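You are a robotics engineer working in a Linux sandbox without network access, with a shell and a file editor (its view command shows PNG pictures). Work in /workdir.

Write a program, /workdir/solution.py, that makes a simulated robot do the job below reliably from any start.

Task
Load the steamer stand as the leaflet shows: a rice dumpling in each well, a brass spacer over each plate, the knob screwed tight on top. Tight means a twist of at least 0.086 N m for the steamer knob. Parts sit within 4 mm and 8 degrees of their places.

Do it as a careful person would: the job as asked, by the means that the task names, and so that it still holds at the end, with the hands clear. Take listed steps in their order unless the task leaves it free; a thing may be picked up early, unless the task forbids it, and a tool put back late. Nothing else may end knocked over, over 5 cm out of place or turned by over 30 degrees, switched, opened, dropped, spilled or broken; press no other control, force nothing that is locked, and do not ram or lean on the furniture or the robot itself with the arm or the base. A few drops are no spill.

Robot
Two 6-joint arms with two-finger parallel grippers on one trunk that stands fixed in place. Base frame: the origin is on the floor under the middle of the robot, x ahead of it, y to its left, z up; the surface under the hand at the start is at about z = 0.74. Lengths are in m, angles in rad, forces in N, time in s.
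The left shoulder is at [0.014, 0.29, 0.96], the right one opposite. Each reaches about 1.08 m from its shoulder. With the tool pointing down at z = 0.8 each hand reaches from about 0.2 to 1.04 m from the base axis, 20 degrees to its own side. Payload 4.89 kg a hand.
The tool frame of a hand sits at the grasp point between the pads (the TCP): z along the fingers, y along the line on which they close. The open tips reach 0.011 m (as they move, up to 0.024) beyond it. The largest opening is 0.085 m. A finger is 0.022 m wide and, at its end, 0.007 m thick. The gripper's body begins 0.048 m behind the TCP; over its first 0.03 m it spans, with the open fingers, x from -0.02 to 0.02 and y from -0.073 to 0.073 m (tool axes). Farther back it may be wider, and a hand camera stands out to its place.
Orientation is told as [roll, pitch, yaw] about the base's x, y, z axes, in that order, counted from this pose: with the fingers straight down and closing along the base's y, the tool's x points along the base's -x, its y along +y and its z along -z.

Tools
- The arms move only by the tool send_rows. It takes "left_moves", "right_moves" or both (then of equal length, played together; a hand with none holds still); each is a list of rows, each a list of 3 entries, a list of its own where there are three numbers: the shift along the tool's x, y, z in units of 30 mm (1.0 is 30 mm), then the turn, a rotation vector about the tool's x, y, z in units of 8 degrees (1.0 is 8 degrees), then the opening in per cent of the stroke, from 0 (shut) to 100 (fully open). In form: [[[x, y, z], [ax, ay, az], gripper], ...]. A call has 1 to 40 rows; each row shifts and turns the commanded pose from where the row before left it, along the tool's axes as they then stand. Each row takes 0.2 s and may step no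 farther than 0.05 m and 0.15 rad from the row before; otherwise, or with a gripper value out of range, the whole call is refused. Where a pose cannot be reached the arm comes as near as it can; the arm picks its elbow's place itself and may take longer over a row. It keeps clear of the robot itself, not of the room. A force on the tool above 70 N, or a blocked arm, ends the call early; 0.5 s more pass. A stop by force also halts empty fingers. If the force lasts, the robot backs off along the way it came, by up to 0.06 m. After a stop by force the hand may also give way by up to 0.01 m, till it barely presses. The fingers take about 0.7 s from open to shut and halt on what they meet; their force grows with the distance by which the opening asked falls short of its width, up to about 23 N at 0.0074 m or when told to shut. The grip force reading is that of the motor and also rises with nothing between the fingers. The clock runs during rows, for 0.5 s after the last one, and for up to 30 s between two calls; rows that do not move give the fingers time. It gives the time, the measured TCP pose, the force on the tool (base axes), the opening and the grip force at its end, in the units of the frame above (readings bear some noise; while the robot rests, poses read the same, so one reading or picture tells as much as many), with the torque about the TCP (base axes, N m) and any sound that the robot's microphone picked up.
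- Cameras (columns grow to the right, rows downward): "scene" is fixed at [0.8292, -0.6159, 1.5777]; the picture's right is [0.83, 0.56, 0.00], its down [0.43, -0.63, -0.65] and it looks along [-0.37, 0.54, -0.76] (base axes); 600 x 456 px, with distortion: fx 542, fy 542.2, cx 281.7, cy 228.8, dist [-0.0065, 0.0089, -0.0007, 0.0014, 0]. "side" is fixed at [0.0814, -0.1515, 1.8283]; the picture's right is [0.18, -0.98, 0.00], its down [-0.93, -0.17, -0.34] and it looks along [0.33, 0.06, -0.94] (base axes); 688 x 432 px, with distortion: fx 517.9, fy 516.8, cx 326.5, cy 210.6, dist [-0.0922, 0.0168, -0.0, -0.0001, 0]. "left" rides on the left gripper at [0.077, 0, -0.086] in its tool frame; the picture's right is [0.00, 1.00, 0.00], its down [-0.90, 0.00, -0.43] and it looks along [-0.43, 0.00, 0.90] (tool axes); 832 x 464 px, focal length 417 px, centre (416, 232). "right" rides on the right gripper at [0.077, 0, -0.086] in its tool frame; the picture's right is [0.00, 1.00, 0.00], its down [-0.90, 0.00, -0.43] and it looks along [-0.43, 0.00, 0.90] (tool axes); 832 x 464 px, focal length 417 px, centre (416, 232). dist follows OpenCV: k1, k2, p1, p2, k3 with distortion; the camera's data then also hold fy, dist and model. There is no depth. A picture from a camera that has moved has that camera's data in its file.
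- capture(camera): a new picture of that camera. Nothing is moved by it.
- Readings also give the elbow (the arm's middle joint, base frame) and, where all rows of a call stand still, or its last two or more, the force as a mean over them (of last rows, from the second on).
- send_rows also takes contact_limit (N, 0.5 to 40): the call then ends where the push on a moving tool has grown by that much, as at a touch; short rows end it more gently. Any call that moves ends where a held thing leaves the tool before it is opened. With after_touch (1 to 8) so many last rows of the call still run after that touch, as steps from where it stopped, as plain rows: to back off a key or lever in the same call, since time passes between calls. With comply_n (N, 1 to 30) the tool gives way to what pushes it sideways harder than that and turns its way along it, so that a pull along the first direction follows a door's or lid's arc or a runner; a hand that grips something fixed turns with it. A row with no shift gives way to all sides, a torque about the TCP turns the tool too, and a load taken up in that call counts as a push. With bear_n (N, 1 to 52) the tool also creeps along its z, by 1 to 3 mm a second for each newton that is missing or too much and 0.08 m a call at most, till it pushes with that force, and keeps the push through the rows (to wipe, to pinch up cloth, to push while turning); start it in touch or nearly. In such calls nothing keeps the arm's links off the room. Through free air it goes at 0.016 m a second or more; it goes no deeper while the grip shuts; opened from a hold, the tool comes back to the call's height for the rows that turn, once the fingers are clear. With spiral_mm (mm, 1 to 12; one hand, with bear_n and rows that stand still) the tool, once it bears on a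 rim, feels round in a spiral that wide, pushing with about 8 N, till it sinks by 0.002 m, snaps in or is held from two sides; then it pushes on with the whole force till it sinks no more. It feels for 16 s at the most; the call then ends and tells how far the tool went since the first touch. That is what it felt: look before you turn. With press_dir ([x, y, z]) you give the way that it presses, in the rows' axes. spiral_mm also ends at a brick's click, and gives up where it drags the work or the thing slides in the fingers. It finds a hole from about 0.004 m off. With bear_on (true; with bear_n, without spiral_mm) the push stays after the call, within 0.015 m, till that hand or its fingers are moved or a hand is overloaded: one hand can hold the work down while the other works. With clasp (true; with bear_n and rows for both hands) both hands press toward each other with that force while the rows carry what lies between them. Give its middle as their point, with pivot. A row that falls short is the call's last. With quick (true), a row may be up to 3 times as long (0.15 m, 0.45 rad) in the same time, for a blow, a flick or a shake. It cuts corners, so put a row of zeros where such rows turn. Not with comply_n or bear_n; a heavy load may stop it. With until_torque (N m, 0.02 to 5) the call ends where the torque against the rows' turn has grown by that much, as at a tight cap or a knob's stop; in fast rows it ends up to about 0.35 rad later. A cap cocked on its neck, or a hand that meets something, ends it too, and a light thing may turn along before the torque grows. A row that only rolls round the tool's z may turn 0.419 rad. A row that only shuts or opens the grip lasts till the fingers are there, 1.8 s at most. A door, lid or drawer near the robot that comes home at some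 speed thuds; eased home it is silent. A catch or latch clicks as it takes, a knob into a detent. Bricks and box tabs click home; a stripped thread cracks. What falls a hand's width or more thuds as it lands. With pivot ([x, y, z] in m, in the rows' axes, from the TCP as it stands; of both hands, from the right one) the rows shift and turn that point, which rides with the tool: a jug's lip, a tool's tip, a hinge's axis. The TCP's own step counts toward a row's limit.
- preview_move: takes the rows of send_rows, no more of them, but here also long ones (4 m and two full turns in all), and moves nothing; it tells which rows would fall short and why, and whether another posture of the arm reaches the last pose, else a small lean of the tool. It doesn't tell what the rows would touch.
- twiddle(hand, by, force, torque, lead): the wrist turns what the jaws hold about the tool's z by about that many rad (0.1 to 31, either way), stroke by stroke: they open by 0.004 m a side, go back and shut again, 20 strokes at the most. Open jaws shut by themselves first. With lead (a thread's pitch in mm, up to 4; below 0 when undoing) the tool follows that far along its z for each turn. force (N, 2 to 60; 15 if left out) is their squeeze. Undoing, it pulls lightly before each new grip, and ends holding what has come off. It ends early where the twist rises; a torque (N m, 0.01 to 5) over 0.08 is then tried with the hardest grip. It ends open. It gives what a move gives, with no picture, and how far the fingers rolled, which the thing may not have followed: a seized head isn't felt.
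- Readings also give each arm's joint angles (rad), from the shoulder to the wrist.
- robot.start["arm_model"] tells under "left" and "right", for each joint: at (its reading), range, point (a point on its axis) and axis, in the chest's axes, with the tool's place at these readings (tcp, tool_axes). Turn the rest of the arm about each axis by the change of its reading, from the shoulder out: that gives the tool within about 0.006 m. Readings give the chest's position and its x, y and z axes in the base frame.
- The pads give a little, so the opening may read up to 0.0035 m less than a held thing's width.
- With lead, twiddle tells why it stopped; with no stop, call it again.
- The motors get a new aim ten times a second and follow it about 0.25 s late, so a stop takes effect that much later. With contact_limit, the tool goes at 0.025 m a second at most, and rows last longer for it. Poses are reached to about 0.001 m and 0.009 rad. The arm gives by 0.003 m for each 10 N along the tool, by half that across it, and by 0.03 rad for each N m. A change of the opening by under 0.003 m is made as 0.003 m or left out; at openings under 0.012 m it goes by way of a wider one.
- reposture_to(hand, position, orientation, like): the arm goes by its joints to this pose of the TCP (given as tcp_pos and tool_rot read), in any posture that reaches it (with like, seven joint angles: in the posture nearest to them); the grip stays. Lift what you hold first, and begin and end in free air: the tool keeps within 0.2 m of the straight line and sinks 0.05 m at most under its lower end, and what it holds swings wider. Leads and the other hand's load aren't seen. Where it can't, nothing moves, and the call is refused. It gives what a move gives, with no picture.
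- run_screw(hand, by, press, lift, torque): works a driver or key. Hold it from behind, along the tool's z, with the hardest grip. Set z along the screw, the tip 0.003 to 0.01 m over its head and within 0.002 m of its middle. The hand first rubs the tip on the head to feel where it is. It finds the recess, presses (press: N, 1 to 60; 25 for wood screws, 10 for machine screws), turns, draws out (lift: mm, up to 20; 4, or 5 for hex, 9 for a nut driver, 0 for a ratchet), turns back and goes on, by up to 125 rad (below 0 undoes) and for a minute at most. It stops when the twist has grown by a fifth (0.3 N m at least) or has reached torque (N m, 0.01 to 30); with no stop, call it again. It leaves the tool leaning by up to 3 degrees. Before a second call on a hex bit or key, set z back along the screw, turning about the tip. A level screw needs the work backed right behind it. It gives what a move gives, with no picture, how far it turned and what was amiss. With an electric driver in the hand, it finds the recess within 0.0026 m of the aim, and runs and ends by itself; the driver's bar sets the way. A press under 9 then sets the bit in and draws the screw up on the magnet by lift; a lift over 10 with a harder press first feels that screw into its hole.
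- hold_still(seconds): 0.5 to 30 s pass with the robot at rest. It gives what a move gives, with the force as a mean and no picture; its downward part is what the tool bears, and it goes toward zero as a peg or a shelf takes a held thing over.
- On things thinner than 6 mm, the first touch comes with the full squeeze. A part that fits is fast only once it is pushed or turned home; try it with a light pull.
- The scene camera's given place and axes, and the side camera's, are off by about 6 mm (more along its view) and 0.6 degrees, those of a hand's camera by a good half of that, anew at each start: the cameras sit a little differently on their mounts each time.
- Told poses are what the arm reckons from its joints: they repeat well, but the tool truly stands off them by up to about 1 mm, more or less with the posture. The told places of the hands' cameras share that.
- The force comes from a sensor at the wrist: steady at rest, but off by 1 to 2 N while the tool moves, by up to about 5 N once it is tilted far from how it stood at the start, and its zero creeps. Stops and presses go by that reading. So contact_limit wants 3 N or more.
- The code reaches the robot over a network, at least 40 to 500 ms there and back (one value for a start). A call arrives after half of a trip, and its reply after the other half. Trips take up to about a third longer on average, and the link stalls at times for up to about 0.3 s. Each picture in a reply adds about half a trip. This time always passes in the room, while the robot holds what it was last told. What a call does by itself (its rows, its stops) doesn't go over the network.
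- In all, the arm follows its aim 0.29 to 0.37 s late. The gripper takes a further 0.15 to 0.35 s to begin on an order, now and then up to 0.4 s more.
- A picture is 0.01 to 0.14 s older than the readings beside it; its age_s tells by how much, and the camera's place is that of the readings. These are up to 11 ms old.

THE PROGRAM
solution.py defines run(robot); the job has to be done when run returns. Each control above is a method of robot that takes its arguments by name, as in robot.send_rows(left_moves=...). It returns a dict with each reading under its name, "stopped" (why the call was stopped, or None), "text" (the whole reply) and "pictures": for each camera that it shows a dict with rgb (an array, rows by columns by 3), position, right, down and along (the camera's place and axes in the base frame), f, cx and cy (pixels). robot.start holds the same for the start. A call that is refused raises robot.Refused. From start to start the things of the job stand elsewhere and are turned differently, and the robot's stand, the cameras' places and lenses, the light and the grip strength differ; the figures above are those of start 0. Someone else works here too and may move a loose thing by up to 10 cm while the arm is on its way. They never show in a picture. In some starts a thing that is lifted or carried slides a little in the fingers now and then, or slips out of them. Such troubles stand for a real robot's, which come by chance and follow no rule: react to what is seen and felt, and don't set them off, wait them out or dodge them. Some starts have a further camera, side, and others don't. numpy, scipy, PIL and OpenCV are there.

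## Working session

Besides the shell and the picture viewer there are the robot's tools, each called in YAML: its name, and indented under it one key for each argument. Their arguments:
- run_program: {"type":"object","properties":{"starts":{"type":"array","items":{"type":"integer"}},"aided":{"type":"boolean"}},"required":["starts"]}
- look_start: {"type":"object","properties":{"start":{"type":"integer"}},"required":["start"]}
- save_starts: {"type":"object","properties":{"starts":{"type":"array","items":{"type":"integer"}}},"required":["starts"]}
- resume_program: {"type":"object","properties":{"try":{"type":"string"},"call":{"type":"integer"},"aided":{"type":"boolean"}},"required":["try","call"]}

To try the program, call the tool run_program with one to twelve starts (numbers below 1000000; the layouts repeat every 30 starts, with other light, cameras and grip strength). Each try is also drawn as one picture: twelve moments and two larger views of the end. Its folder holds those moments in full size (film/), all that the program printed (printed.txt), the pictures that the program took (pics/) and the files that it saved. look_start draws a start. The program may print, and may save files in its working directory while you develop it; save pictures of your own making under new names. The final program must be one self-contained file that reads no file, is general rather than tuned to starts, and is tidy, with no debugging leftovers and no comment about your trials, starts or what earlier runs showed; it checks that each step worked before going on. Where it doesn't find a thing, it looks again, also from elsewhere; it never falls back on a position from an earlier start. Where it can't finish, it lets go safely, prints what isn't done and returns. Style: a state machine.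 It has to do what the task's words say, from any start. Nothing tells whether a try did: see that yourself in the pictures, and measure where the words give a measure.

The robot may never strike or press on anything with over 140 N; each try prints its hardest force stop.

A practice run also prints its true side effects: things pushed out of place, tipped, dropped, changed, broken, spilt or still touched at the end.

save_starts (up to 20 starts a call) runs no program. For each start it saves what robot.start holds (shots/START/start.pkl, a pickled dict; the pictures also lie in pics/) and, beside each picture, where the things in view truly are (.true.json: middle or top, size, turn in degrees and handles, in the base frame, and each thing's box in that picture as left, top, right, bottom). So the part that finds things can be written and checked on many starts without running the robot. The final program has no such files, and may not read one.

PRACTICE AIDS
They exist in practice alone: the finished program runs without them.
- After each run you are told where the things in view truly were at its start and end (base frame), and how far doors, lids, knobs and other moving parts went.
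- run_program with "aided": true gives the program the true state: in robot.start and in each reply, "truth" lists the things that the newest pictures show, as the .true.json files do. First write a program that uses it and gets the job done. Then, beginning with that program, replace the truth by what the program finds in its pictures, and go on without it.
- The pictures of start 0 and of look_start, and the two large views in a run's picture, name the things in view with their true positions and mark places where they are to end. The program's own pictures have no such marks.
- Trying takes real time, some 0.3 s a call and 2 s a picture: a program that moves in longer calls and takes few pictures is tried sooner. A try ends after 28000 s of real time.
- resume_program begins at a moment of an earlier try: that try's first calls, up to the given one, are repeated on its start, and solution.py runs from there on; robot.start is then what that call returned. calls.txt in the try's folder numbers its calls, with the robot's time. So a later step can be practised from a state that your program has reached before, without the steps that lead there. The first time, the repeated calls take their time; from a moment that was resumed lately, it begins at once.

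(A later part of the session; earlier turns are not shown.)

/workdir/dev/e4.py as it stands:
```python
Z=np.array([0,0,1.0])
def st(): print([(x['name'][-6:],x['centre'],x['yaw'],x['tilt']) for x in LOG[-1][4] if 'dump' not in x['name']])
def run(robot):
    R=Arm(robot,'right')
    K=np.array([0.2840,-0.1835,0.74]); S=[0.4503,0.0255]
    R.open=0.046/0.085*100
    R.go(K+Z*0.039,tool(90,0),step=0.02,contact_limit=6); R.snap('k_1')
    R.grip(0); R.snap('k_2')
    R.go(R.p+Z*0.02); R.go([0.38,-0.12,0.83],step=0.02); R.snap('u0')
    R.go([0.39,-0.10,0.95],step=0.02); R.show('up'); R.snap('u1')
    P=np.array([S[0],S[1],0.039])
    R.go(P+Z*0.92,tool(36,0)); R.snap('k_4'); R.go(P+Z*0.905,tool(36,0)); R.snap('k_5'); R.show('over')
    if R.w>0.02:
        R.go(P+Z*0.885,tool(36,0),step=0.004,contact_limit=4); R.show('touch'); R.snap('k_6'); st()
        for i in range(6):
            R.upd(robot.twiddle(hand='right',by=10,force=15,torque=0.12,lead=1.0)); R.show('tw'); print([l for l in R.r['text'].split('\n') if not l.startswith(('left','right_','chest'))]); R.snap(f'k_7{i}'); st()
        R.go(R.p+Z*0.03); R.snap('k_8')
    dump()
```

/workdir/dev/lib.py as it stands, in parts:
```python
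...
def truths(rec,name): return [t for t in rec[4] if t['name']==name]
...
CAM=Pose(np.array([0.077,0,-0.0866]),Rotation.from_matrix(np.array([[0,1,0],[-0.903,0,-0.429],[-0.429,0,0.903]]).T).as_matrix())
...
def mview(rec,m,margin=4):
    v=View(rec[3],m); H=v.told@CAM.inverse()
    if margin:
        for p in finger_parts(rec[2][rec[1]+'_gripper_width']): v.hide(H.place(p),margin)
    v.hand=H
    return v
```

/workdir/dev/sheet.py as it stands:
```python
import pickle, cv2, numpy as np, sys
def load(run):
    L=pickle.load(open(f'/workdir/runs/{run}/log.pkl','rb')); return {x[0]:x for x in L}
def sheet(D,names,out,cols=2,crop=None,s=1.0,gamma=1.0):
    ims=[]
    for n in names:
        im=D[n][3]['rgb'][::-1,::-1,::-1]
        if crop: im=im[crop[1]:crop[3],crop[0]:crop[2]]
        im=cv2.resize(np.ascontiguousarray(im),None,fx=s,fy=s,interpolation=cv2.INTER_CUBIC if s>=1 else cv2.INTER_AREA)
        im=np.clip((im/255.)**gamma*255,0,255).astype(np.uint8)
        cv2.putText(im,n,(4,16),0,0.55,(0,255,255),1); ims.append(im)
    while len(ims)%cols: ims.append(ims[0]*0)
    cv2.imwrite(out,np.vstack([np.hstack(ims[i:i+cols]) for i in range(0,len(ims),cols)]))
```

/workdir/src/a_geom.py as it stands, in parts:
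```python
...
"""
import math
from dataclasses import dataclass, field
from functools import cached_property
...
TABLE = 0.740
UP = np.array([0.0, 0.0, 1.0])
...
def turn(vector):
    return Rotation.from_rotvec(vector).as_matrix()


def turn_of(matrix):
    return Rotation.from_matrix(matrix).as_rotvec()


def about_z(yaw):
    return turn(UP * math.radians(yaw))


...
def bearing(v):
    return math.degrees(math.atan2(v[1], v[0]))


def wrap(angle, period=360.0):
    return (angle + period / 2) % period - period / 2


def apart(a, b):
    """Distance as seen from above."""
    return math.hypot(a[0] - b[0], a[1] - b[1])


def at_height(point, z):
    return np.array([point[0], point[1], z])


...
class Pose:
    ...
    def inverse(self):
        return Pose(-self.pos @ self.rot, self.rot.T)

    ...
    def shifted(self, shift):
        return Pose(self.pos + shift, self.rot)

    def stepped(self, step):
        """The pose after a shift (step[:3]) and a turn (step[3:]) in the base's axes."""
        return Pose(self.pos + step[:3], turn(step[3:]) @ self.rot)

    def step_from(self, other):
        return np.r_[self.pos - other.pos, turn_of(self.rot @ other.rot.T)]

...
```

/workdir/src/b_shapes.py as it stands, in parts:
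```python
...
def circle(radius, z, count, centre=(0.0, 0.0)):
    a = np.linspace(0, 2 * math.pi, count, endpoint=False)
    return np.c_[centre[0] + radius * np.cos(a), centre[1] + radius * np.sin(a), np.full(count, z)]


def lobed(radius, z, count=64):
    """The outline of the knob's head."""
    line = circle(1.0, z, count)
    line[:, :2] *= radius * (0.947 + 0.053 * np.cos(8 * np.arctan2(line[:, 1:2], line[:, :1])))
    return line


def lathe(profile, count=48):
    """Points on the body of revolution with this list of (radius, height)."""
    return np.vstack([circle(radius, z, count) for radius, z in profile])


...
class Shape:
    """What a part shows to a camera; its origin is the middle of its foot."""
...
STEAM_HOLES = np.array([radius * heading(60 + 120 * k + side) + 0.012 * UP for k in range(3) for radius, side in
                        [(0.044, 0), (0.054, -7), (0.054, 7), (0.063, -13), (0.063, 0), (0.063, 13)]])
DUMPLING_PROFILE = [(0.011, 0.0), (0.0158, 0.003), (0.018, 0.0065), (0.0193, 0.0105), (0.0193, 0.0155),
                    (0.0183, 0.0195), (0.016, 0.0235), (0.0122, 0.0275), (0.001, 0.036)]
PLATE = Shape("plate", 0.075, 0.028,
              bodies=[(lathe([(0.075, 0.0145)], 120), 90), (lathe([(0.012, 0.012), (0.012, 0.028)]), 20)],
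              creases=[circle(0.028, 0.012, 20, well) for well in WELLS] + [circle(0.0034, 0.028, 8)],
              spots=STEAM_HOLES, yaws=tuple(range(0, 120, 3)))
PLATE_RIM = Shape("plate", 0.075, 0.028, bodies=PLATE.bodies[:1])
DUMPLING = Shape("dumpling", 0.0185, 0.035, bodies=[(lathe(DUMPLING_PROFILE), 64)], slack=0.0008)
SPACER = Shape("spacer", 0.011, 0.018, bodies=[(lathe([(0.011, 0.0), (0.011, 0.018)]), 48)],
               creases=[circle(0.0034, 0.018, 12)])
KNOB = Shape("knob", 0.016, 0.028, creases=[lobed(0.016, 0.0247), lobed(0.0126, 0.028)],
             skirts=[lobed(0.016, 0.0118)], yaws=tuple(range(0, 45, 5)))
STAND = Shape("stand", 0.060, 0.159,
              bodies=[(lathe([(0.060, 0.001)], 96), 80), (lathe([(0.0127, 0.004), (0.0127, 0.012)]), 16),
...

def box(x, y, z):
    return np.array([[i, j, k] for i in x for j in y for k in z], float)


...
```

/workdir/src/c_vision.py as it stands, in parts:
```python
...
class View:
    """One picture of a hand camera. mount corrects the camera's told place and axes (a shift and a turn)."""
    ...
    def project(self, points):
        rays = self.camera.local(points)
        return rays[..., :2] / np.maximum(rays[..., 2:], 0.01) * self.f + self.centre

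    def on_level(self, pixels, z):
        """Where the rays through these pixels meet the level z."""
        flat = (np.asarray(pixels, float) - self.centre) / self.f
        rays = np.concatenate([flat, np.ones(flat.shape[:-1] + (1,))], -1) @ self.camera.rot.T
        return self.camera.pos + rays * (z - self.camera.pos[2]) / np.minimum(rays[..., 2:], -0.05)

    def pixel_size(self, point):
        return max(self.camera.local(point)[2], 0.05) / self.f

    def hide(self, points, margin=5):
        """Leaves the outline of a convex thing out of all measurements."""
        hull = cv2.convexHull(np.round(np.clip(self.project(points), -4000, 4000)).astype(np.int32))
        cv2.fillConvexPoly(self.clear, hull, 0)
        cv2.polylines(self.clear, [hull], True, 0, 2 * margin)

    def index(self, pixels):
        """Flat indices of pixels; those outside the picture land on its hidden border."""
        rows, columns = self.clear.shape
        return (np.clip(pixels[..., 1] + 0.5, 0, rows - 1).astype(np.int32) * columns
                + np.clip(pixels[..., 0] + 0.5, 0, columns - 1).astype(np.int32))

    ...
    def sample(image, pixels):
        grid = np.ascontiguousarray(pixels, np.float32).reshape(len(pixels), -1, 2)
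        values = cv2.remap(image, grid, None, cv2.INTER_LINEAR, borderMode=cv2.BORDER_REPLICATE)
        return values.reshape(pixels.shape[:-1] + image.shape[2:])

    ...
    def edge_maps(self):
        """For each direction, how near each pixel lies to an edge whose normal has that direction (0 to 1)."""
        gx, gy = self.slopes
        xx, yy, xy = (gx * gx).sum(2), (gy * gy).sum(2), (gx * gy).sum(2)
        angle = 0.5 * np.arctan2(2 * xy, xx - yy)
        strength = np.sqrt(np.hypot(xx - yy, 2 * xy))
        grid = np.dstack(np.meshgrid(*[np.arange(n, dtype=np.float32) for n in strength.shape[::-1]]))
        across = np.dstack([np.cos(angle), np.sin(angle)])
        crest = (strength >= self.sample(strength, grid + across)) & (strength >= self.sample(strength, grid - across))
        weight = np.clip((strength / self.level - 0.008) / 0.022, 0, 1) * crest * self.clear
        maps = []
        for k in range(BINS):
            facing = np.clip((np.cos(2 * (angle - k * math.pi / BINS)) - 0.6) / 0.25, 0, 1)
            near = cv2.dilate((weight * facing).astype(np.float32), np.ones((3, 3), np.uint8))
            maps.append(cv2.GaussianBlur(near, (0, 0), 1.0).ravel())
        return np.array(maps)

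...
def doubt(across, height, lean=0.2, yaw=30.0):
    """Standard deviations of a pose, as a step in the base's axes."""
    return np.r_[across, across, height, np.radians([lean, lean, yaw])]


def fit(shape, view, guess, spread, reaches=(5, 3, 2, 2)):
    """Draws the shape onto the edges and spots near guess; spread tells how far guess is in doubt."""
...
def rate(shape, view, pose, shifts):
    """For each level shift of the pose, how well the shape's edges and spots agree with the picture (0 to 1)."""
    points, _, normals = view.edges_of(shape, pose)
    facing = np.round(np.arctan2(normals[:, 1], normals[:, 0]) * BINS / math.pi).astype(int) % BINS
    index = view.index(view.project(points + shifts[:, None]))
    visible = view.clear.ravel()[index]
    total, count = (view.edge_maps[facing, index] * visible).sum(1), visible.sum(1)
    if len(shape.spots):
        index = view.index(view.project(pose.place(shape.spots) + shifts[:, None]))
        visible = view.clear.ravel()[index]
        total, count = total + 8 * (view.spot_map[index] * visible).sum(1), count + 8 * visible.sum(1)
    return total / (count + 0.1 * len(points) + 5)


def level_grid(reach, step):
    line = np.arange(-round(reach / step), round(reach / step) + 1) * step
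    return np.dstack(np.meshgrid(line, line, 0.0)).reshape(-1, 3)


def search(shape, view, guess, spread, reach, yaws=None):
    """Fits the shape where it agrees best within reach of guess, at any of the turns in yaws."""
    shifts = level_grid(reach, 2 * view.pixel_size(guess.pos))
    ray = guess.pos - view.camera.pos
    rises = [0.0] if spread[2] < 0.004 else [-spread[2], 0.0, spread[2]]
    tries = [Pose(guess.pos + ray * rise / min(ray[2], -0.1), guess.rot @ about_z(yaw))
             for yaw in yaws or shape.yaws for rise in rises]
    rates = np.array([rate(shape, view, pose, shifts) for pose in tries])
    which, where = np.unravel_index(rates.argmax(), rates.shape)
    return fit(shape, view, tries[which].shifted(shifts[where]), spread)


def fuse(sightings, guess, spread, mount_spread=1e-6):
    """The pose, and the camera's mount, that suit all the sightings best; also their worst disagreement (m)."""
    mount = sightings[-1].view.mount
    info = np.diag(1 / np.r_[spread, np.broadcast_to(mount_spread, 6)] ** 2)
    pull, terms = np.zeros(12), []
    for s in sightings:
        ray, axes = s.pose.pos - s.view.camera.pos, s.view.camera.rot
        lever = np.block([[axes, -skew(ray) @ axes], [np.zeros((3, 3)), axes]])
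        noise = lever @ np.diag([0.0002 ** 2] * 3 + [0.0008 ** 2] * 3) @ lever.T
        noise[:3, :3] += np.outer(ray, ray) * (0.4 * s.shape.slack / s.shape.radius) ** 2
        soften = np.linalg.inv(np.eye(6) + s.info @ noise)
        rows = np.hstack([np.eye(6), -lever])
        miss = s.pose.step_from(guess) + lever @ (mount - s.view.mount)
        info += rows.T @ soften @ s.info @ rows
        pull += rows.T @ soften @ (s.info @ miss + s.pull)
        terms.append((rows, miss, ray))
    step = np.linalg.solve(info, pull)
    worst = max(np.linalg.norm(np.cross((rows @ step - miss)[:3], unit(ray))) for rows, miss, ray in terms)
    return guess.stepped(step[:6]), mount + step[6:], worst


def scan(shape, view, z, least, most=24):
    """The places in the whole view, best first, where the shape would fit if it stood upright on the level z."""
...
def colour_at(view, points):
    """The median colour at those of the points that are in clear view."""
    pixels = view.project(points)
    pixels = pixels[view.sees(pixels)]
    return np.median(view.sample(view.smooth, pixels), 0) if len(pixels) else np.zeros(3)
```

View /workdir/view/a.png

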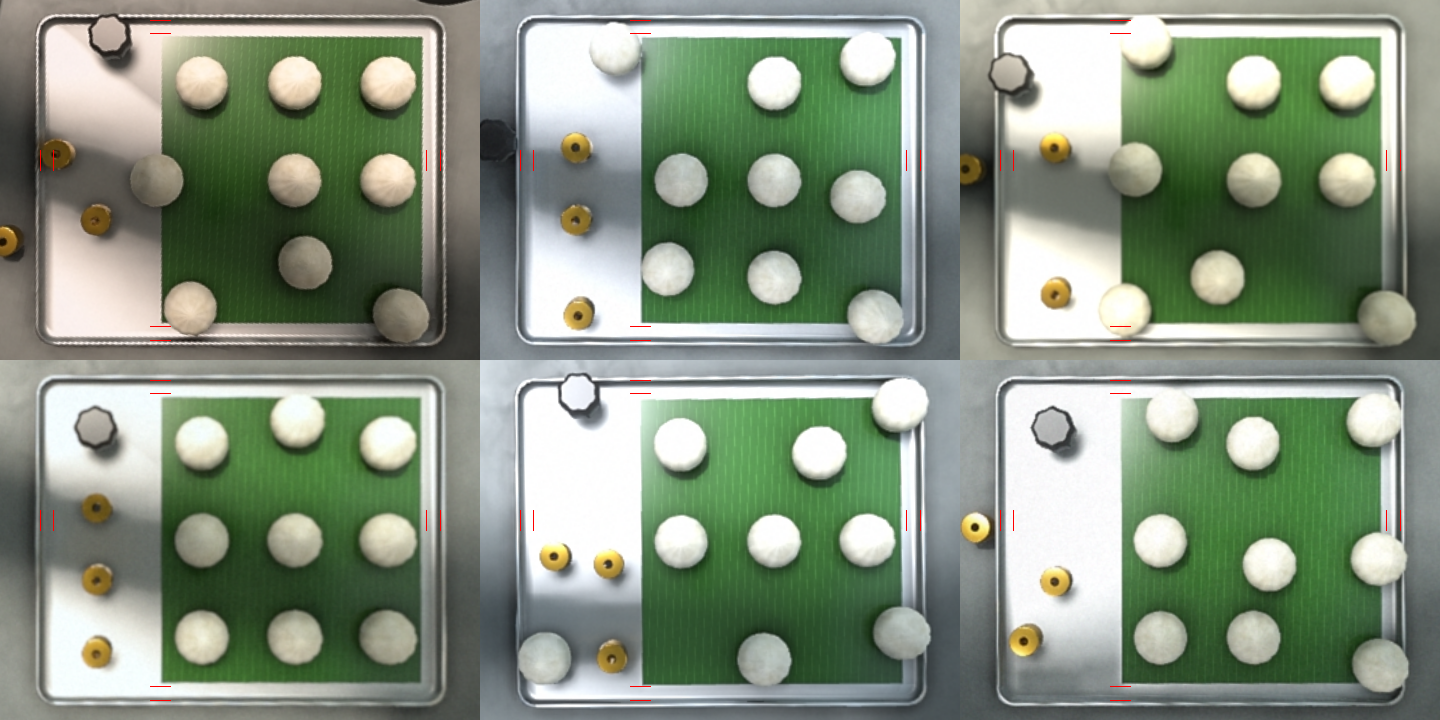

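```bash
cd /workdir; python3 - <<'E'
import pickle,json,numpy as np
for st in (0,7,13):
    s=pickle.load(open(f'shots/{st}/start.pkl','rb'))
    print([k for k in s if k not in('text',)] if st==0 else '', s['left_tcp_pos'], s['right_tcp_pos'], s['chest position'])
    if st==0: print(str(s['arm_model']['left'])[:420])
P=[];T=[]
for st in range(30):
    s=pickle.load(open(f'shots/{st}/start.pkl','rb')); P.append(s['left_tcp_pos']+s['right_tcp_pos']+s['left_tool_rot']+s['right_tool_rot'])
    seen={}
    import glob
    for f in glob.glob(f'shots/{st}/pics/*.true.json'):
        for t in json.load(open(f))['things']: seen[(t['name'],tuple(t['centre']))]=t
    T+= [(st,t['name'],t['tilt'],t['centre']) for t in seen.values() if t['tilt']>1 and 'leaf' not in t['name']]
print(np.min(P,0),np.max(P,0)); print(T)
E
grep -h -o "t=[0-9.]* .*stop=[^p]*" runs/008_start0/printed.txt | tail -3 | cut -c1-300; grep -h "rolled" runs/008_start0/printed.txt | tail -2 | cut -c1-900; sed -n 1,40p dev/e4.py | grep -n twid
```

```text
['stopped', 'time_s', 'left_tcp_pos', 'left_tool_rot', 'left_force', 'left_torque', 'left_gripper_width', 'left_gripper_force', 'left_joint angles', 'left_elbow', 'right_tcp_pos', 'right_tool_rot', 'right_force', 'right_torque', 'right_gripper_width', 'right_gripper_force', 'right_joint angles', 'right_elbow', 'chest position', 'chest axes', 'pictures', 'arm_model'] [0.55, 0.1061, 1.0213] [0.6039, -0.5101, 1.0308] [-0.0, 0.0, 0.96]
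{'at': [0.33755, 0.21572, 0.0, 1.64393, 1.85843, 1.57027, 0.33807], 'range': [[-2.96706, 2.96706], [-1.65806, 1.95477], [0.0, 0.0], [0.03491, 2.86234], [-1.15192, 4.76475], [-2.96706, 2.96706], [-3.05433, 3.05433]], 'point': [[0.06, 0.42, 0.0], [0.0143, 0.2898, 0.0], [0.0143, 0.2898, 0.0], [0.1435, 0.3833, 0.4151], [0.4981, 0.2588, 0.3034], [0.456, 0.139, 0.3034], [0.5502, 0.1059, 0.2033]], 'axis': [[0.0, 0.0, -1.0],
 [0.5434, 0.139, 1.0245] [0.5095, -0.3515, 1.0899] [-0.0, -0.0, 0.9599]
 [0.5379, 0.1593, 1.0857] [0.5344, -0.2963, 1.0396] [0.0001, -0.0, 0.96]
[ 0.5208  0.0047  0.9817  0.4805 -0.5101  0.9826  0.     -0.002  -0.002
 -0.005  -0.003  -0.002 ] [ 0.7025  0.4429  1.0917  0.7184 -0.116   1.0899  0.002   0.002   0.004
  0.002   0.002   0.007 ]
[(3, 'steamer plate', 10, [0.436, 0.5, 0.762]), (10, 'rice dumpling', 2, [0.563, -0.264, 0.762]), (11, 'rice dumpling', 4, [0.537, -0.073, 0.762]), (14, 'rice dumpling', 3, [0.571, -0.281, 0.762]), (26, 'rice dumpling', 5, [0.537, -0.281, 0.762])]
t=581.4 p=[0.4501, 0.0248, 0.9338] rot=[0.009, 0.024, 0.262] F=[-0.1, 0.0, 0.0] T=[0.0, 0.0, -0.01] w=0.0429 gf=0.0 stop=the twist at the wrist rose to the torque asked for 
t=594.1 p=[0.4501, 0.0248, 0.934] rot=[0.009, 0.024, 0.262] F=[-0.4, -0.1, 0.2] T=[0.03, -0.05, -0.01] w=0.0429 gf=0.0 stop=the twist at the wrist rose to the torque asked for 
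t=607.1 p=[0.4501, 0.0247, 0.9342] rot=[0.009, 0.026, 0.218] F=[-0.2, -0.1, 0.5] T=[0.03, -0.02, 0.0] w=0.0441 gf=0.0 stop=the twist at the wrist rose to the torque asked for 
['time_s: 594.1', 'fingers rolled: 0.0', 'strokes: 2', 'stopped: the twist at the wrist rose to the torque asked for']
['time_s: 607.1', 'fingers rolled: 0.0', 'strokes: 2', 'stopped: the twist at the wrist rose to the torque asked for']
16:            R.upd(robot.twiddle(hand='right',by=10,force=15,torque=0.12,lead=1.0)); R.show('tw'); print([l for l in R.r['text'].split('\n') if not l.startswith(('left','right_','chest'))]); R.snap(f'k_7{i}'); st()
```

```bash
cd /workdir; python3 - <<'E'
p='src/c_vision.py'; s=open(p).read()
i=s.index('def search('); j=s.index('def fuse(')
s=s[:i]+'''def best_fit(shape, view, tries, shifts, spread):
    """Fits the shape from that one of the tries, and that shift of it, which agrees best with the picture."""
    rates = np.array([rate(shape, view, pose, shifts) for pose in tries]) - 3 * np.linalg.norm(shifts, axis=1)
    which, where = np.unravel_index(rates.argmax(), rates.shape)
    return fit(shape, view, tries[which].shifted(shifts[where]), spread)


def search(shape, view, guess, spread, reach, yaws=None):
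    """Fits the shape within reach of guess, at any of the turns in yaws."""
    ray = guess.pos - view.camera.pos
    rises = [0.0] if spread[2] < 0.004 else [-spread[2], 0.0, spread[2]]
    tries = [Pose(guess.pos + ray * rise / min(ray[2], -0.1), guess.rot @ about_z(yaw))
             for yaw in yaws or shape.yaws for rise in rises]
    return best_fit(shape, view, tries, level_grid(reach, 2 * view.pixel_size(guess.pos)), spread)


'''+s[j:]
s=s.replace(" * crest * self.clear\n"," * crest\n")
s=s.replace('''"""For each level shift of the pose, how well''','''"""For each shift of the pose, how well''')
s+='''def is_brass(colour):
    return colour[0] > 1.7 * colour[2] + 5 and 0.66 * colour[0] < colour[1] < 0.97 * colour[0] + 3 and colour[1] > 1.5 * colour[2]


def is_green(colour):
    return (colour[..., 1] > 1.12 * colour[..., 0]) & (colour[..., 1] > 1.12 * colour[..., 2]) & (colour[..., 1] > 20)


def has_dark_edge(s):
    """Whether a band inside the knob's outline is darker than the ground outside; its top may glare."""
    def band(radius, z):
        return s.view.sample(s.view.grey, s.view.project(s.pose.place(lobed(radius, z))))
    inside = np.min([band(radius, z) for radius, z in ((0.0152, 0.0255), (0.0143, 0.0263), (0.0134, 0.027))], 0)
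    return np.mean(inside < 0.88 * band(0.021, 0.015)) > 0.6


def convinces(s):
    """Whether the sighting really shows its part."""
    if s.shape is DUMPLING:
        colour = colour_at(s.view, s.pose.place(circle(0.011, 0.022, 16)))
        return s.match > 0.55 and s.shown > 0.6 and colour.min() > max(25, 0.62 * colour.max())
    if s.shape is SPACER:
        return s.match > 0.5 and s.shown > 0.6 and is_brass(colour_at(s.view, s.pose.place(circle(0.008, 0.014, 16))))
    if s.shape is KNOB:
        return s.match > 0.5 and s.shown > 0.6 and has_dark_edge(s)
    if len(s.shape.spots):
        return s.match > 0.4 and s.spots >= 4
    return s.match > 0.6 and s.shown > 0.15


def detect(shape, view, z, play=0.003):
    """All the convincing sightings of an upright shape whose foot is within about play of the level z."""
    plate = len(shape.spots) > 0
    spread = doubt(0.004, play, 5 if plate else 0.2)
    found = [search(shape, view, Pose(place), spread, 0.004 if plate else 0.002)
             for place in scan(PLATE_RIM if plate else shape, view, z, 0.3, 5 if plate else 20)]
    found = [s for s in found if convinces(s) and s.shown > 0.55 and (s.spots >= 8 or not plate)]
    return sorted(found, key=lambda s: -s.match)


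def find_tray(view):
    """The tray's pose, from the green leaf that lines its one end; None unless all the leaf is in view."""
    green = cv2.morphologyEx(is_green(view.smooth).astype(np.uint8) * view.clear, cv2.MORPH_OPEN, np.ones((3, 3)))
    count, labels, stats, _ = cv2.connectedComponentsWithStats(green)
    if count < 2:
        return None
    ground = view.on_level(np.argwhere(labels == 1 + stats[1:, cv2.CC_STAT_AREA].argmax())[:, ::-1], TRAY_FLOOR)
    centre, sides, yaw = cv2.minAreaRect((ground[:, :2] * 1000).astype(np.float32))
    if np.abs(np.sort(sides) / 1000 - LEAF_SIDES).max() > 0.012:
        return None
    yaw += 0 if sides[0] < sides[1] else 90
    ends = [Pose(at_height(np.array(centre) / 1000, TABLE), about_z(yaw + flip)) for flip in (0, 180)]
    return max(ends, key=lambda pose: rate(TRAY, view, pose, level_grid(0.002, 0.002)).max())


'''
open(p,'w').write(s)
p='src/b_shapes.py'; s=open(p).read()
i=s.index('STAND = Shape'); j=s.index('def box(')
s=s[:i]+'''TRAY_FLOOR = TABLE + 0.004
BOARD_TOP = TABLE + 0.008
LEAF_SIDES = np.array([0.1985, 0.219])
TRAY = Shape("tray", 0.19, 0.0125, creases=[frame((-0.1905, 0.1115), (-0.1205, 0.1205), 0.0125)])

ROD_TOP = TABLE + 0.159
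TIER_FEET = [TABLE + 0.012 + 0.046 * tier for tier in range(3)]
KNOB_SEAT = TABLE + 0.150
STAND = Shape("stand", 0.060, 0.159,
              bodies=[(lathe([(0.060, 0.001)], 96), 80), (lathe([(0.0127, 0.004), (0.0127, 0.012)]), 16),
                      (lathe([(0.003, 0.012), (0.003, 0.158)], 24), 50)])
PLATES_ON_ROD = [Shape("plate", 0.075, 0.028, creases=PLATE.creases[:3], spots=STEAM_HOLES, yaws=PLATE.yaws,
                       bodies=PLATE.bodies + [(lathe([(0.003, 0.046), (0.003, ROD_TOP - foot - 0.001)], 24), 30)])
                 for foot in TIER_FEET]

# The parts' surfaces as points, which the hands keep clear of.
SKINS = {
    "dumpling": lathe(DUMPLING_PROFILE, 20),
    "spacer": lathe([(0.011, 0.004), (0.011, 0.011), (0.011, 0.018), (0.004, 0.018)], 16),
    "knob": lathe([(0.010, 0.004), (0.016, 0.012), (0.016, 0.019), (0.016, 0.025), (0.008, 0.028)], 20),
    "plate": np.vstack([circle(0.075, 0.0145, 72), lathe([(0.012, 0.020), (0.012, 0.028)], 12)]),
    "stand": np.vstack([circle(0.060, 0.002, 48), lathe([(0.003, z) for z in np.linspace(0.012, 0.159, 30)], 4)]),
    "tray": np.vstack([frame((-0.1905 - out, 0.1115 + out), (-0.1205 - out, 0.1205 + out), z)
                       for out, z in ((0.003, 0.011), (0.0, 0.0125), (-0.002, 0.011), (-0.004, 0.006))]),
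}


'''+s[j:]
s=s.replace('''def lathe(''','''def frame(x, y, z):
    """Points every 4 mm along a rectangle."""
    corners = np.array([[x[0], y[0], z], [x[1], y[0], z], [x[1], y[1], z], [x[0], y[1], z]])
    return np.vstack([np.linspace(a, b, round(apart(a, b) / 0.004), endpoint=False)
                      for a, b in zip(corners, np.roll(corners, -1, 0))])


def lathe(''')
i=s.index('def box(')
s=s[:i]
open(p,'w').write(s)
E
cat > src/d_hand.py <<'E'
# ---------------------------------------------------------------- the hands

FULL_OPENING = 0.085
FINGERS_DOWN = np.diag([-1.0, 1.0, -1.0])
CAMERA = Pose(np.array([0.077, 0.0, -0.0866]), turn([0, -0.4435, 0]) @ about_z(90))    # in the tool's axes
TRAVEL_HEIGHT = ROD_TOP + 0.062    # the hand, and what it holds, pass over the stand at this height


class Trouble(Exception):
    """A step went wrong; the program takes stock and tries it again."""


def tool(yaw, tilt=0.0):
    """The tool's axes. A tilt above zero swings the fingers ahead, away from the camera's side."""
    return about_z(yaw) @ turn([0, -math.radians(tilt), 0]) @ FINGERS_DOWN


def box(x, y, z):
    return np.array([[i, j, k] for i in x for j in y for k in z], float)


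def finger_tip(opening):
    """How far the finger tips reach beyond the TCP."""
    return math.sqrt(0.057 ** 2 - (opening / 2 - 0.0055) ** 2) - 0.034


def finger_parts(opening):
    """The two fingers and their links as convex point sets in the tool's axes."""
    inner, tip = opening / 2, finger_tip(opening)
    pad = np.vstack([box((-0.011, 0.011), (inner, inner + 0.0075), (tip,)),
                     box((-0.011, 0.011), (inner, inner + 0.017), (tip - 0.0375,))])
    link = np.vstack([box((-0.016, 0.016), (inner, inner + 0.027), (tip - 0.041,)),
                      box((-0.0195, 0.0195), (0.0, min(inner + 0.043, 0.073)), (-0.075,))])
    return [part * (1, side, 1) for part in (pad, link) for side in (1, -1)]


def clearance(pose, opening, width, points):
    """How near the points come to the hand while its fingers go from opening to width; below zero they are inside."""
    inner, outer, tip = width / 2, opening / 2, finger_tip(width)
    blocks = np.array([    # least and greatest x, |y| and z
        [(-0.011, inner, tip - 0.010), (0.011, outer + 0.0085, tip)],
        [(-0.011, inner, tip - 0.024), (0.011, outer + 0.0130, tip - 0.010)],
        [(-0.012, inner, tip - 0.042), (0.012, outer + 0.0170, tip - 0.024)],
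        [(-0.020, -1.00, -0.085), (0.020, outer + 0.0450, tip - 0.042)],
        [(-0.0375, -1.0, -0.180), (0.0375, 0.050, -0.085)],
        [(-0.055, -1.00, -0.122), (0.100, 0.030, -0.084)],
        [(-0.070, -1.00, -0.300), (0.070, 0.070, -0.180)]])
    local = pose.local(points)
    local[:, 1] = np.abs(local[:, 1])
    local = local[(local[:, 1] < 0.10) & (np.abs(local[:, 0]) < 0.13) & (local[:, 2] < 0.05)][:, None]
    beyond = np.maximum(blocks[:, 0] - local, local - blocks[:, 1])
    return np.min(np.linalg.norm(np.maximum(beyond, 0), axis=2) + np.minimum(beyond.max(2), 0), initial=0.03)


class Hand:
    """One arm with its gripper and camera."""

    def __init__(self, robot, side):
        self.robot, self.side = robot, side
        self.sign = 1 if side == "left" else -1
        self.base = np.array(robot.start["arm_model"][side]["point"][0])
        self.mount, self.calibrated = np.zeros(6), False
        self.bias = np.zeros(6)    # the camera's account of the tool's pose, less the arm's
        self.note(robot.start)
        self.opening = min(self.width, FULL_OPENING)

    def note(self, reply):
        self.reading = Pose(np.array(reply[self.side + "_tcp_pos"], float),
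                            Rotation.from_euler("xyz", reply[self.side + "_tool_rot"]).as_matrix() @ FINGERS_DOWN)
        self.pose = self.reading.stepped(self.bias)
        self.width = reply[self.side + "_gripper_width"]
        self.squeeze = reply[self.side + "_gripper_force"]
        self.torque = np.array(reply[self.side + "_torque"], float)

    def look(self, hide_fingers=True):
        view = View(self.robot.capture(camera=self.side)["pictures"][self.side], self.mount)
        self.pose = view.told @ CAMERA.inverse()
        self.bias = self.pose.step_from(self.reading)
        return self.without_fingers(view) if hide_fingers else view

    def without_fingers(self, view):
        return view.without([self.pose.place(part) for part in finger_parts(self.width)], 3 if self.calibrated else 16)

    def neutral(self, pose):
        """The yaw at which the arm's last joint is in the middle of its range."""
        wrist = pose.place(np.array([0, 0, -0.242])) - self.base
        return bearing(wrist) + self.sign * math.degrees(math.asin(min(0.134 / math.hypot(*wrist[:2]), 1)))

    def twist(self, pose):
        return wrap(bearing(pose.rot[:, 1]) - 90 - self.neutral(pose))

    def suits(self, pose):
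        """A quick test that the pose keeps the last joint off its ends and the wrist off the shoulder."""
        return abs(self.twist(pose)) < 160 and apart(pose.place(np.array([0, 0, -0.242])), self.base) > 0.30

    def viewpoint(self, target, distance, tilt, yaw):
        """The pose in which the camera looks straight at target."""
        rot = tool(yaw, tilt)
        return Pose(target - rot @ CAMERA.place(UP * distance), rot)

    def rows(self, goals, stride=0.04):
        """Rows that lead straight from goal to goal, turning the way that the last joint allows."""
        rows, here = [], self.pose
        for goal in goals:
            start, (first, last) = here, (self.neutral(pose) + self.twist(pose) for pose in (here, goal))
            upright = about_z(-first) @ start.rot
            lean = turn_of(about_z(-last) @ goal.rot @ upright.T)
            angle = math.hypot(math.radians(last - first), np.linalg.norm(lean))
            count = max(1, math.ceil(max(np.linalg.norm(goal.pos - start.pos), 0.3 * angle) / stride))
            for share in np.arange(1, count + 1) / count:
                there = Pose(start.pos + share * (goal.pos - start.pos),
                             about_z(first + share * (last - first)) @ turn(share * lean) @ upright)
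                step, here = here.inverse() @ there, there
                rows.append([(step.pos / 0.03).tolist(), (np.degrees(turn_of(step.rot)) / 8).tolist(), self.percent])
        return rows

    @property
    def percent(self):
        return float(100 * self.opening / FULL_OPENING)

    def reaches(self, goals):
        stride = 0.06
        while len(self.rows(goals, stride)) > 40:
            stride *= 1.3
        return "fall short" not in self.robot.preview_move(**{self.side + "_moves": self.rows(goals, stride)})["text"]

    def send(self, rows, **options):
        """Plays the rows and tells whether the stop that the options ask for has ended them."""
        reply = self.robot.send_rows(**{self.side + "_moves": rows}, **options)
        self.note(reply)
        if any("out of reach" in key for key in reply):
            raise Trouble(f"the {self.side} hand fell short of its pose")
        if reply["stopped"] and (not options or "left the tool" in reply["stopped"]):
            raise Trouble(reply["stopped"])
        return bool(reply["stopped"])

    def move(self, *goals, opening=None, stride=0.04):
        if opening is not None:
            self.opening = opening
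        rows = self.rows(goals, stride)
        for first in range(0, len(rows), 40):
            self.send(rows[first:first + 40])

    def feel(self, goal, force, stride=0.005):
        """Goes toward goal till the push grows by force; tells whether it did."""
        return self.send(self.rows([goal], stride)[:40], contact_limit=force)

    def grip(self, opening):
        self.opening = opening
        self.send([[[0, 0, 0], [0, 0, 0], self.percent]])

    def route(self, goal):
        """The way to goal that passes over everything on the table."""
        if apart(goal.pos, self.pose.pos) < 0.01 and np.allclose(goal.rot, self.pose.rot, atol=0.1):
            return [goal]
        return [raised(pose) for pose in (self.pose, goal) if pose.pos[2] < TRAVEL_HEIGHT - 0.005] + [goal]

    def travel(self, goal, opening=None):
        self.move(*self.route(goal), opening=opening)

    def park(self):
        goal = Pose(np.array([0.45, 0.56 * self.sign, TABLE + 0.34]), tool(0))
        if np.linalg.norm(goal.pos - self.pose.pos) > 0.02:
            self.travel(goal)


def raised(pose):
    return Pose(at_height(pose.pos, max(pose.pos[2], TRAVEL_HEIGHT)), pose.rot)


E
python3 - <<'E'
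p='/workdir/src/c_vision.py'; s=open(p).read()
i=s.index('    def hide('); j=s.index('    def index(')
s=s[:i]+'''    def without(self, things, margin):
        """The same view with the outlines of these convex point sets left out of all measurements."""
        view = copy.copy(self)
        view.clear = self.clear.copy()
        for points in things:
            hull = cv2.convexHull(np.round(np.clip(self.project(points), -4000, 4000)).astype(np.int32))
            cv2.fillConvexPoly(view.clear, hull, 0)
            cv2.polylines(view.clear, [hull], True, 0, 2 * margin)
        return view

'''+s[j:]
open(p,'w').write(s)
p='/workdir/src/a_geom.py'; s=open(p).read(); open(p,'w').write(s.replace('import math\n','import copy\nimport math\n'))
p='/workdir/dev/lib.py'; s=open(p).read()
s=s.replace('''        for p in finger_parts(rec[2][rec[1]+'_gripper_width']): v.hide(H.place(p),margin)''','''        v=v.without([H.place(p) for p in finger_parts(rec[2][rec[1]+'_gripper_width'])],margin)''')
open(p,'w').write(s)
E
cat > /tmp/a.py <<'E'
exec(open('/workdir/dev/lib.py').read())
print(CAMERA.rot-CAM.rot)
for st in (3,5,11,13,23,29):
    D=load(f'009_start{st}')
    for tag in ('tray','dump','spac','board'):
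        rec=D[tag]; v=mview(rec,np.zeros(6),14); out=[]; t0=time.time()
        for sh,name in ((DUMPLING,'rice dumpling'),(SPACER,'brass spacer'),(KNOB,None),(STAND,'steamer stand')) if tag!='board' else ((PLATE,'steamer plate'),(STAND,'steamer stand')):
            T=truths(rec,name); F=detect(sh,v,0.743 if sh is not PLATE else 0.748,0.006)
            ok=[any(apart(t['centre'],s.pose.pos)<0.012 for t in T) for s in F]
            out.append(f"{sh.name} {sum(ok)} min {min([s.match for s,o in zip(F,ok) if o],default=0):.2f} "+' '.join(f'?{s.match:.2f}@{s.pose.pos[0]:.2f},{s.pose.pos[1]:.2f}' for s,o in zip(F,ok) if not o))
        tr=find_tray(v)
        print(st,tag,f'{time.time()-t0:.1f}s',' | '.join(out),'' if tr is None else round(tr.yaw))
E
python3 /tmp/a.py
```

```text
[[ 0. -0.  0.]
 [-0.  0.  0.]
 [ 0.  0.  0.]]
3 tray 3.6s dumpling 9 min 0.86 ?0.59@0.27,-0.14 | spacer 3 min 0.73  | knob 0 min 0.00 ?0.89@0.38,-0.26 | stand 1 min 0.70  -12
3 dump 3.9s dumpling 4 min 0.90  | spacer 0 min 0.00  | knob 0 min 0.00  | stand 0 min 0.00  
3 spac 3.7s dumpling 6 min 0.91 ?0.62@0.32,-0.23 | spacer 3 min 0.92  | knob 0 min 0.00 ?0.96@0.38,-0.26 | stand 0 min 0.00  -12
3 board 2.2s plate 3 min 0.76  | stand 1 min 0.91  
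5 tray 3.3s dumpling 9 min 0.56  | spacer 3 min 0.80  | knob 0 min 0.00 ?0.80@0.23,-0.21 ?0.54@0.30,-0.15 | stand 0 min 0.00  0
5 dump 3.7s dumpling 4 min 1.00  | spacer 2 min 0.93  | knob 0 min 0.00  | stand 0 min 0.00  0
5 spac 3.6s dumpling 4 min 1.00 ?0.58@0.27,-0.07 | spacer 2 min 0.95  | knob 0 min 0.00  | stand 0 min 0.00  
5 board 2.1s plate 3 min 0.71  | stand 1 min 0.83  
11 tray 3.2s dumpling 9 min 0.61  | spacer 3 min 0.80  | knob 0 min 0.00 ?0.87@0.26,-0.25 | stand 1 min 0.79  0
11 dump 3.6s dumpling 4 min 0.92  | spacer 1 min 0.97  | knob 0 min 0.00  | stand 0 min 0.00  
11 spac 3.4s dumpling 4 min 0.95  | spacer 1 min 0.92  | knob 0 min 0.00  | stand 0 min 0.00  
11 board 2.2s plate 2 min 0.78  | stand 1 min 0.83  
13 tray 3.1s dumpling 9 min 0.95  | spacer 3 min 0.93  | knob 0 min 0.00 ?0.92@0.69,-0.26 ?0.62@0.70,-0.15 | stand 1 min 0.72  0
13 dump 3.3s dumpling 7 min 0.85  | spacer 1 min 0.93  | knob 0 min 0.00  | stand 0 min 0.00  0
13 spac 3.4s dumpling 3 min 1.00 ?0.58@0.57,-0.10 | spacer 2 min 0.88  | knob 0 min 0.00  | stand 0 min 0.00  
13 board 2.3s plate 3 min 0.73  | stand 1 min 0.87  
23 tray 3.2s dumpling 9 min 0.89  | spacer 3 min 0.82  | knob 0 min 0.00 ?0.84@0.34,-0.33 ?0.50@0.36,-0.14 | stand 1 min 0.78  1
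23 dump 3.8s dumpling 2 min 0.92  | spacer 3 min 0.97  | knob 0 min 0.00  | stand 0 min 0.00  
23 spac 3.5s dumpling 4 min 0.91  | spacer 3 min 0.81  | knob 0 min 0.00 ?0.54@0.36,-0.13 | stand 0 min 0.00  
23 board 2.2s plate 3 min 0.70  | stand 1 min 0.81  
29 tray 3.5s dumpling 9 min 0.73  | spacer 3 min 0.83  | knob 0 min 0.00 ?0.89@0.34,-0.36 | stand 1 min 0.69  0
29 dump 3.6s dumpling 5 min 0.80  | spacer 0 min 0.00  | knob 0 min 0.00  | stand 0 min 0.00  0
29 spac 3.5s dumpling 3 min 1.00 ?0.58@0.31,-0.20 ?0.56@0.22,-0.21 | spacer 2 min 0.88  | knob 0 min 0.00  | stand 0 min 0.00  
29 board 2.2s plate 3 min 0.80  | stand 1 min 0.85  
```

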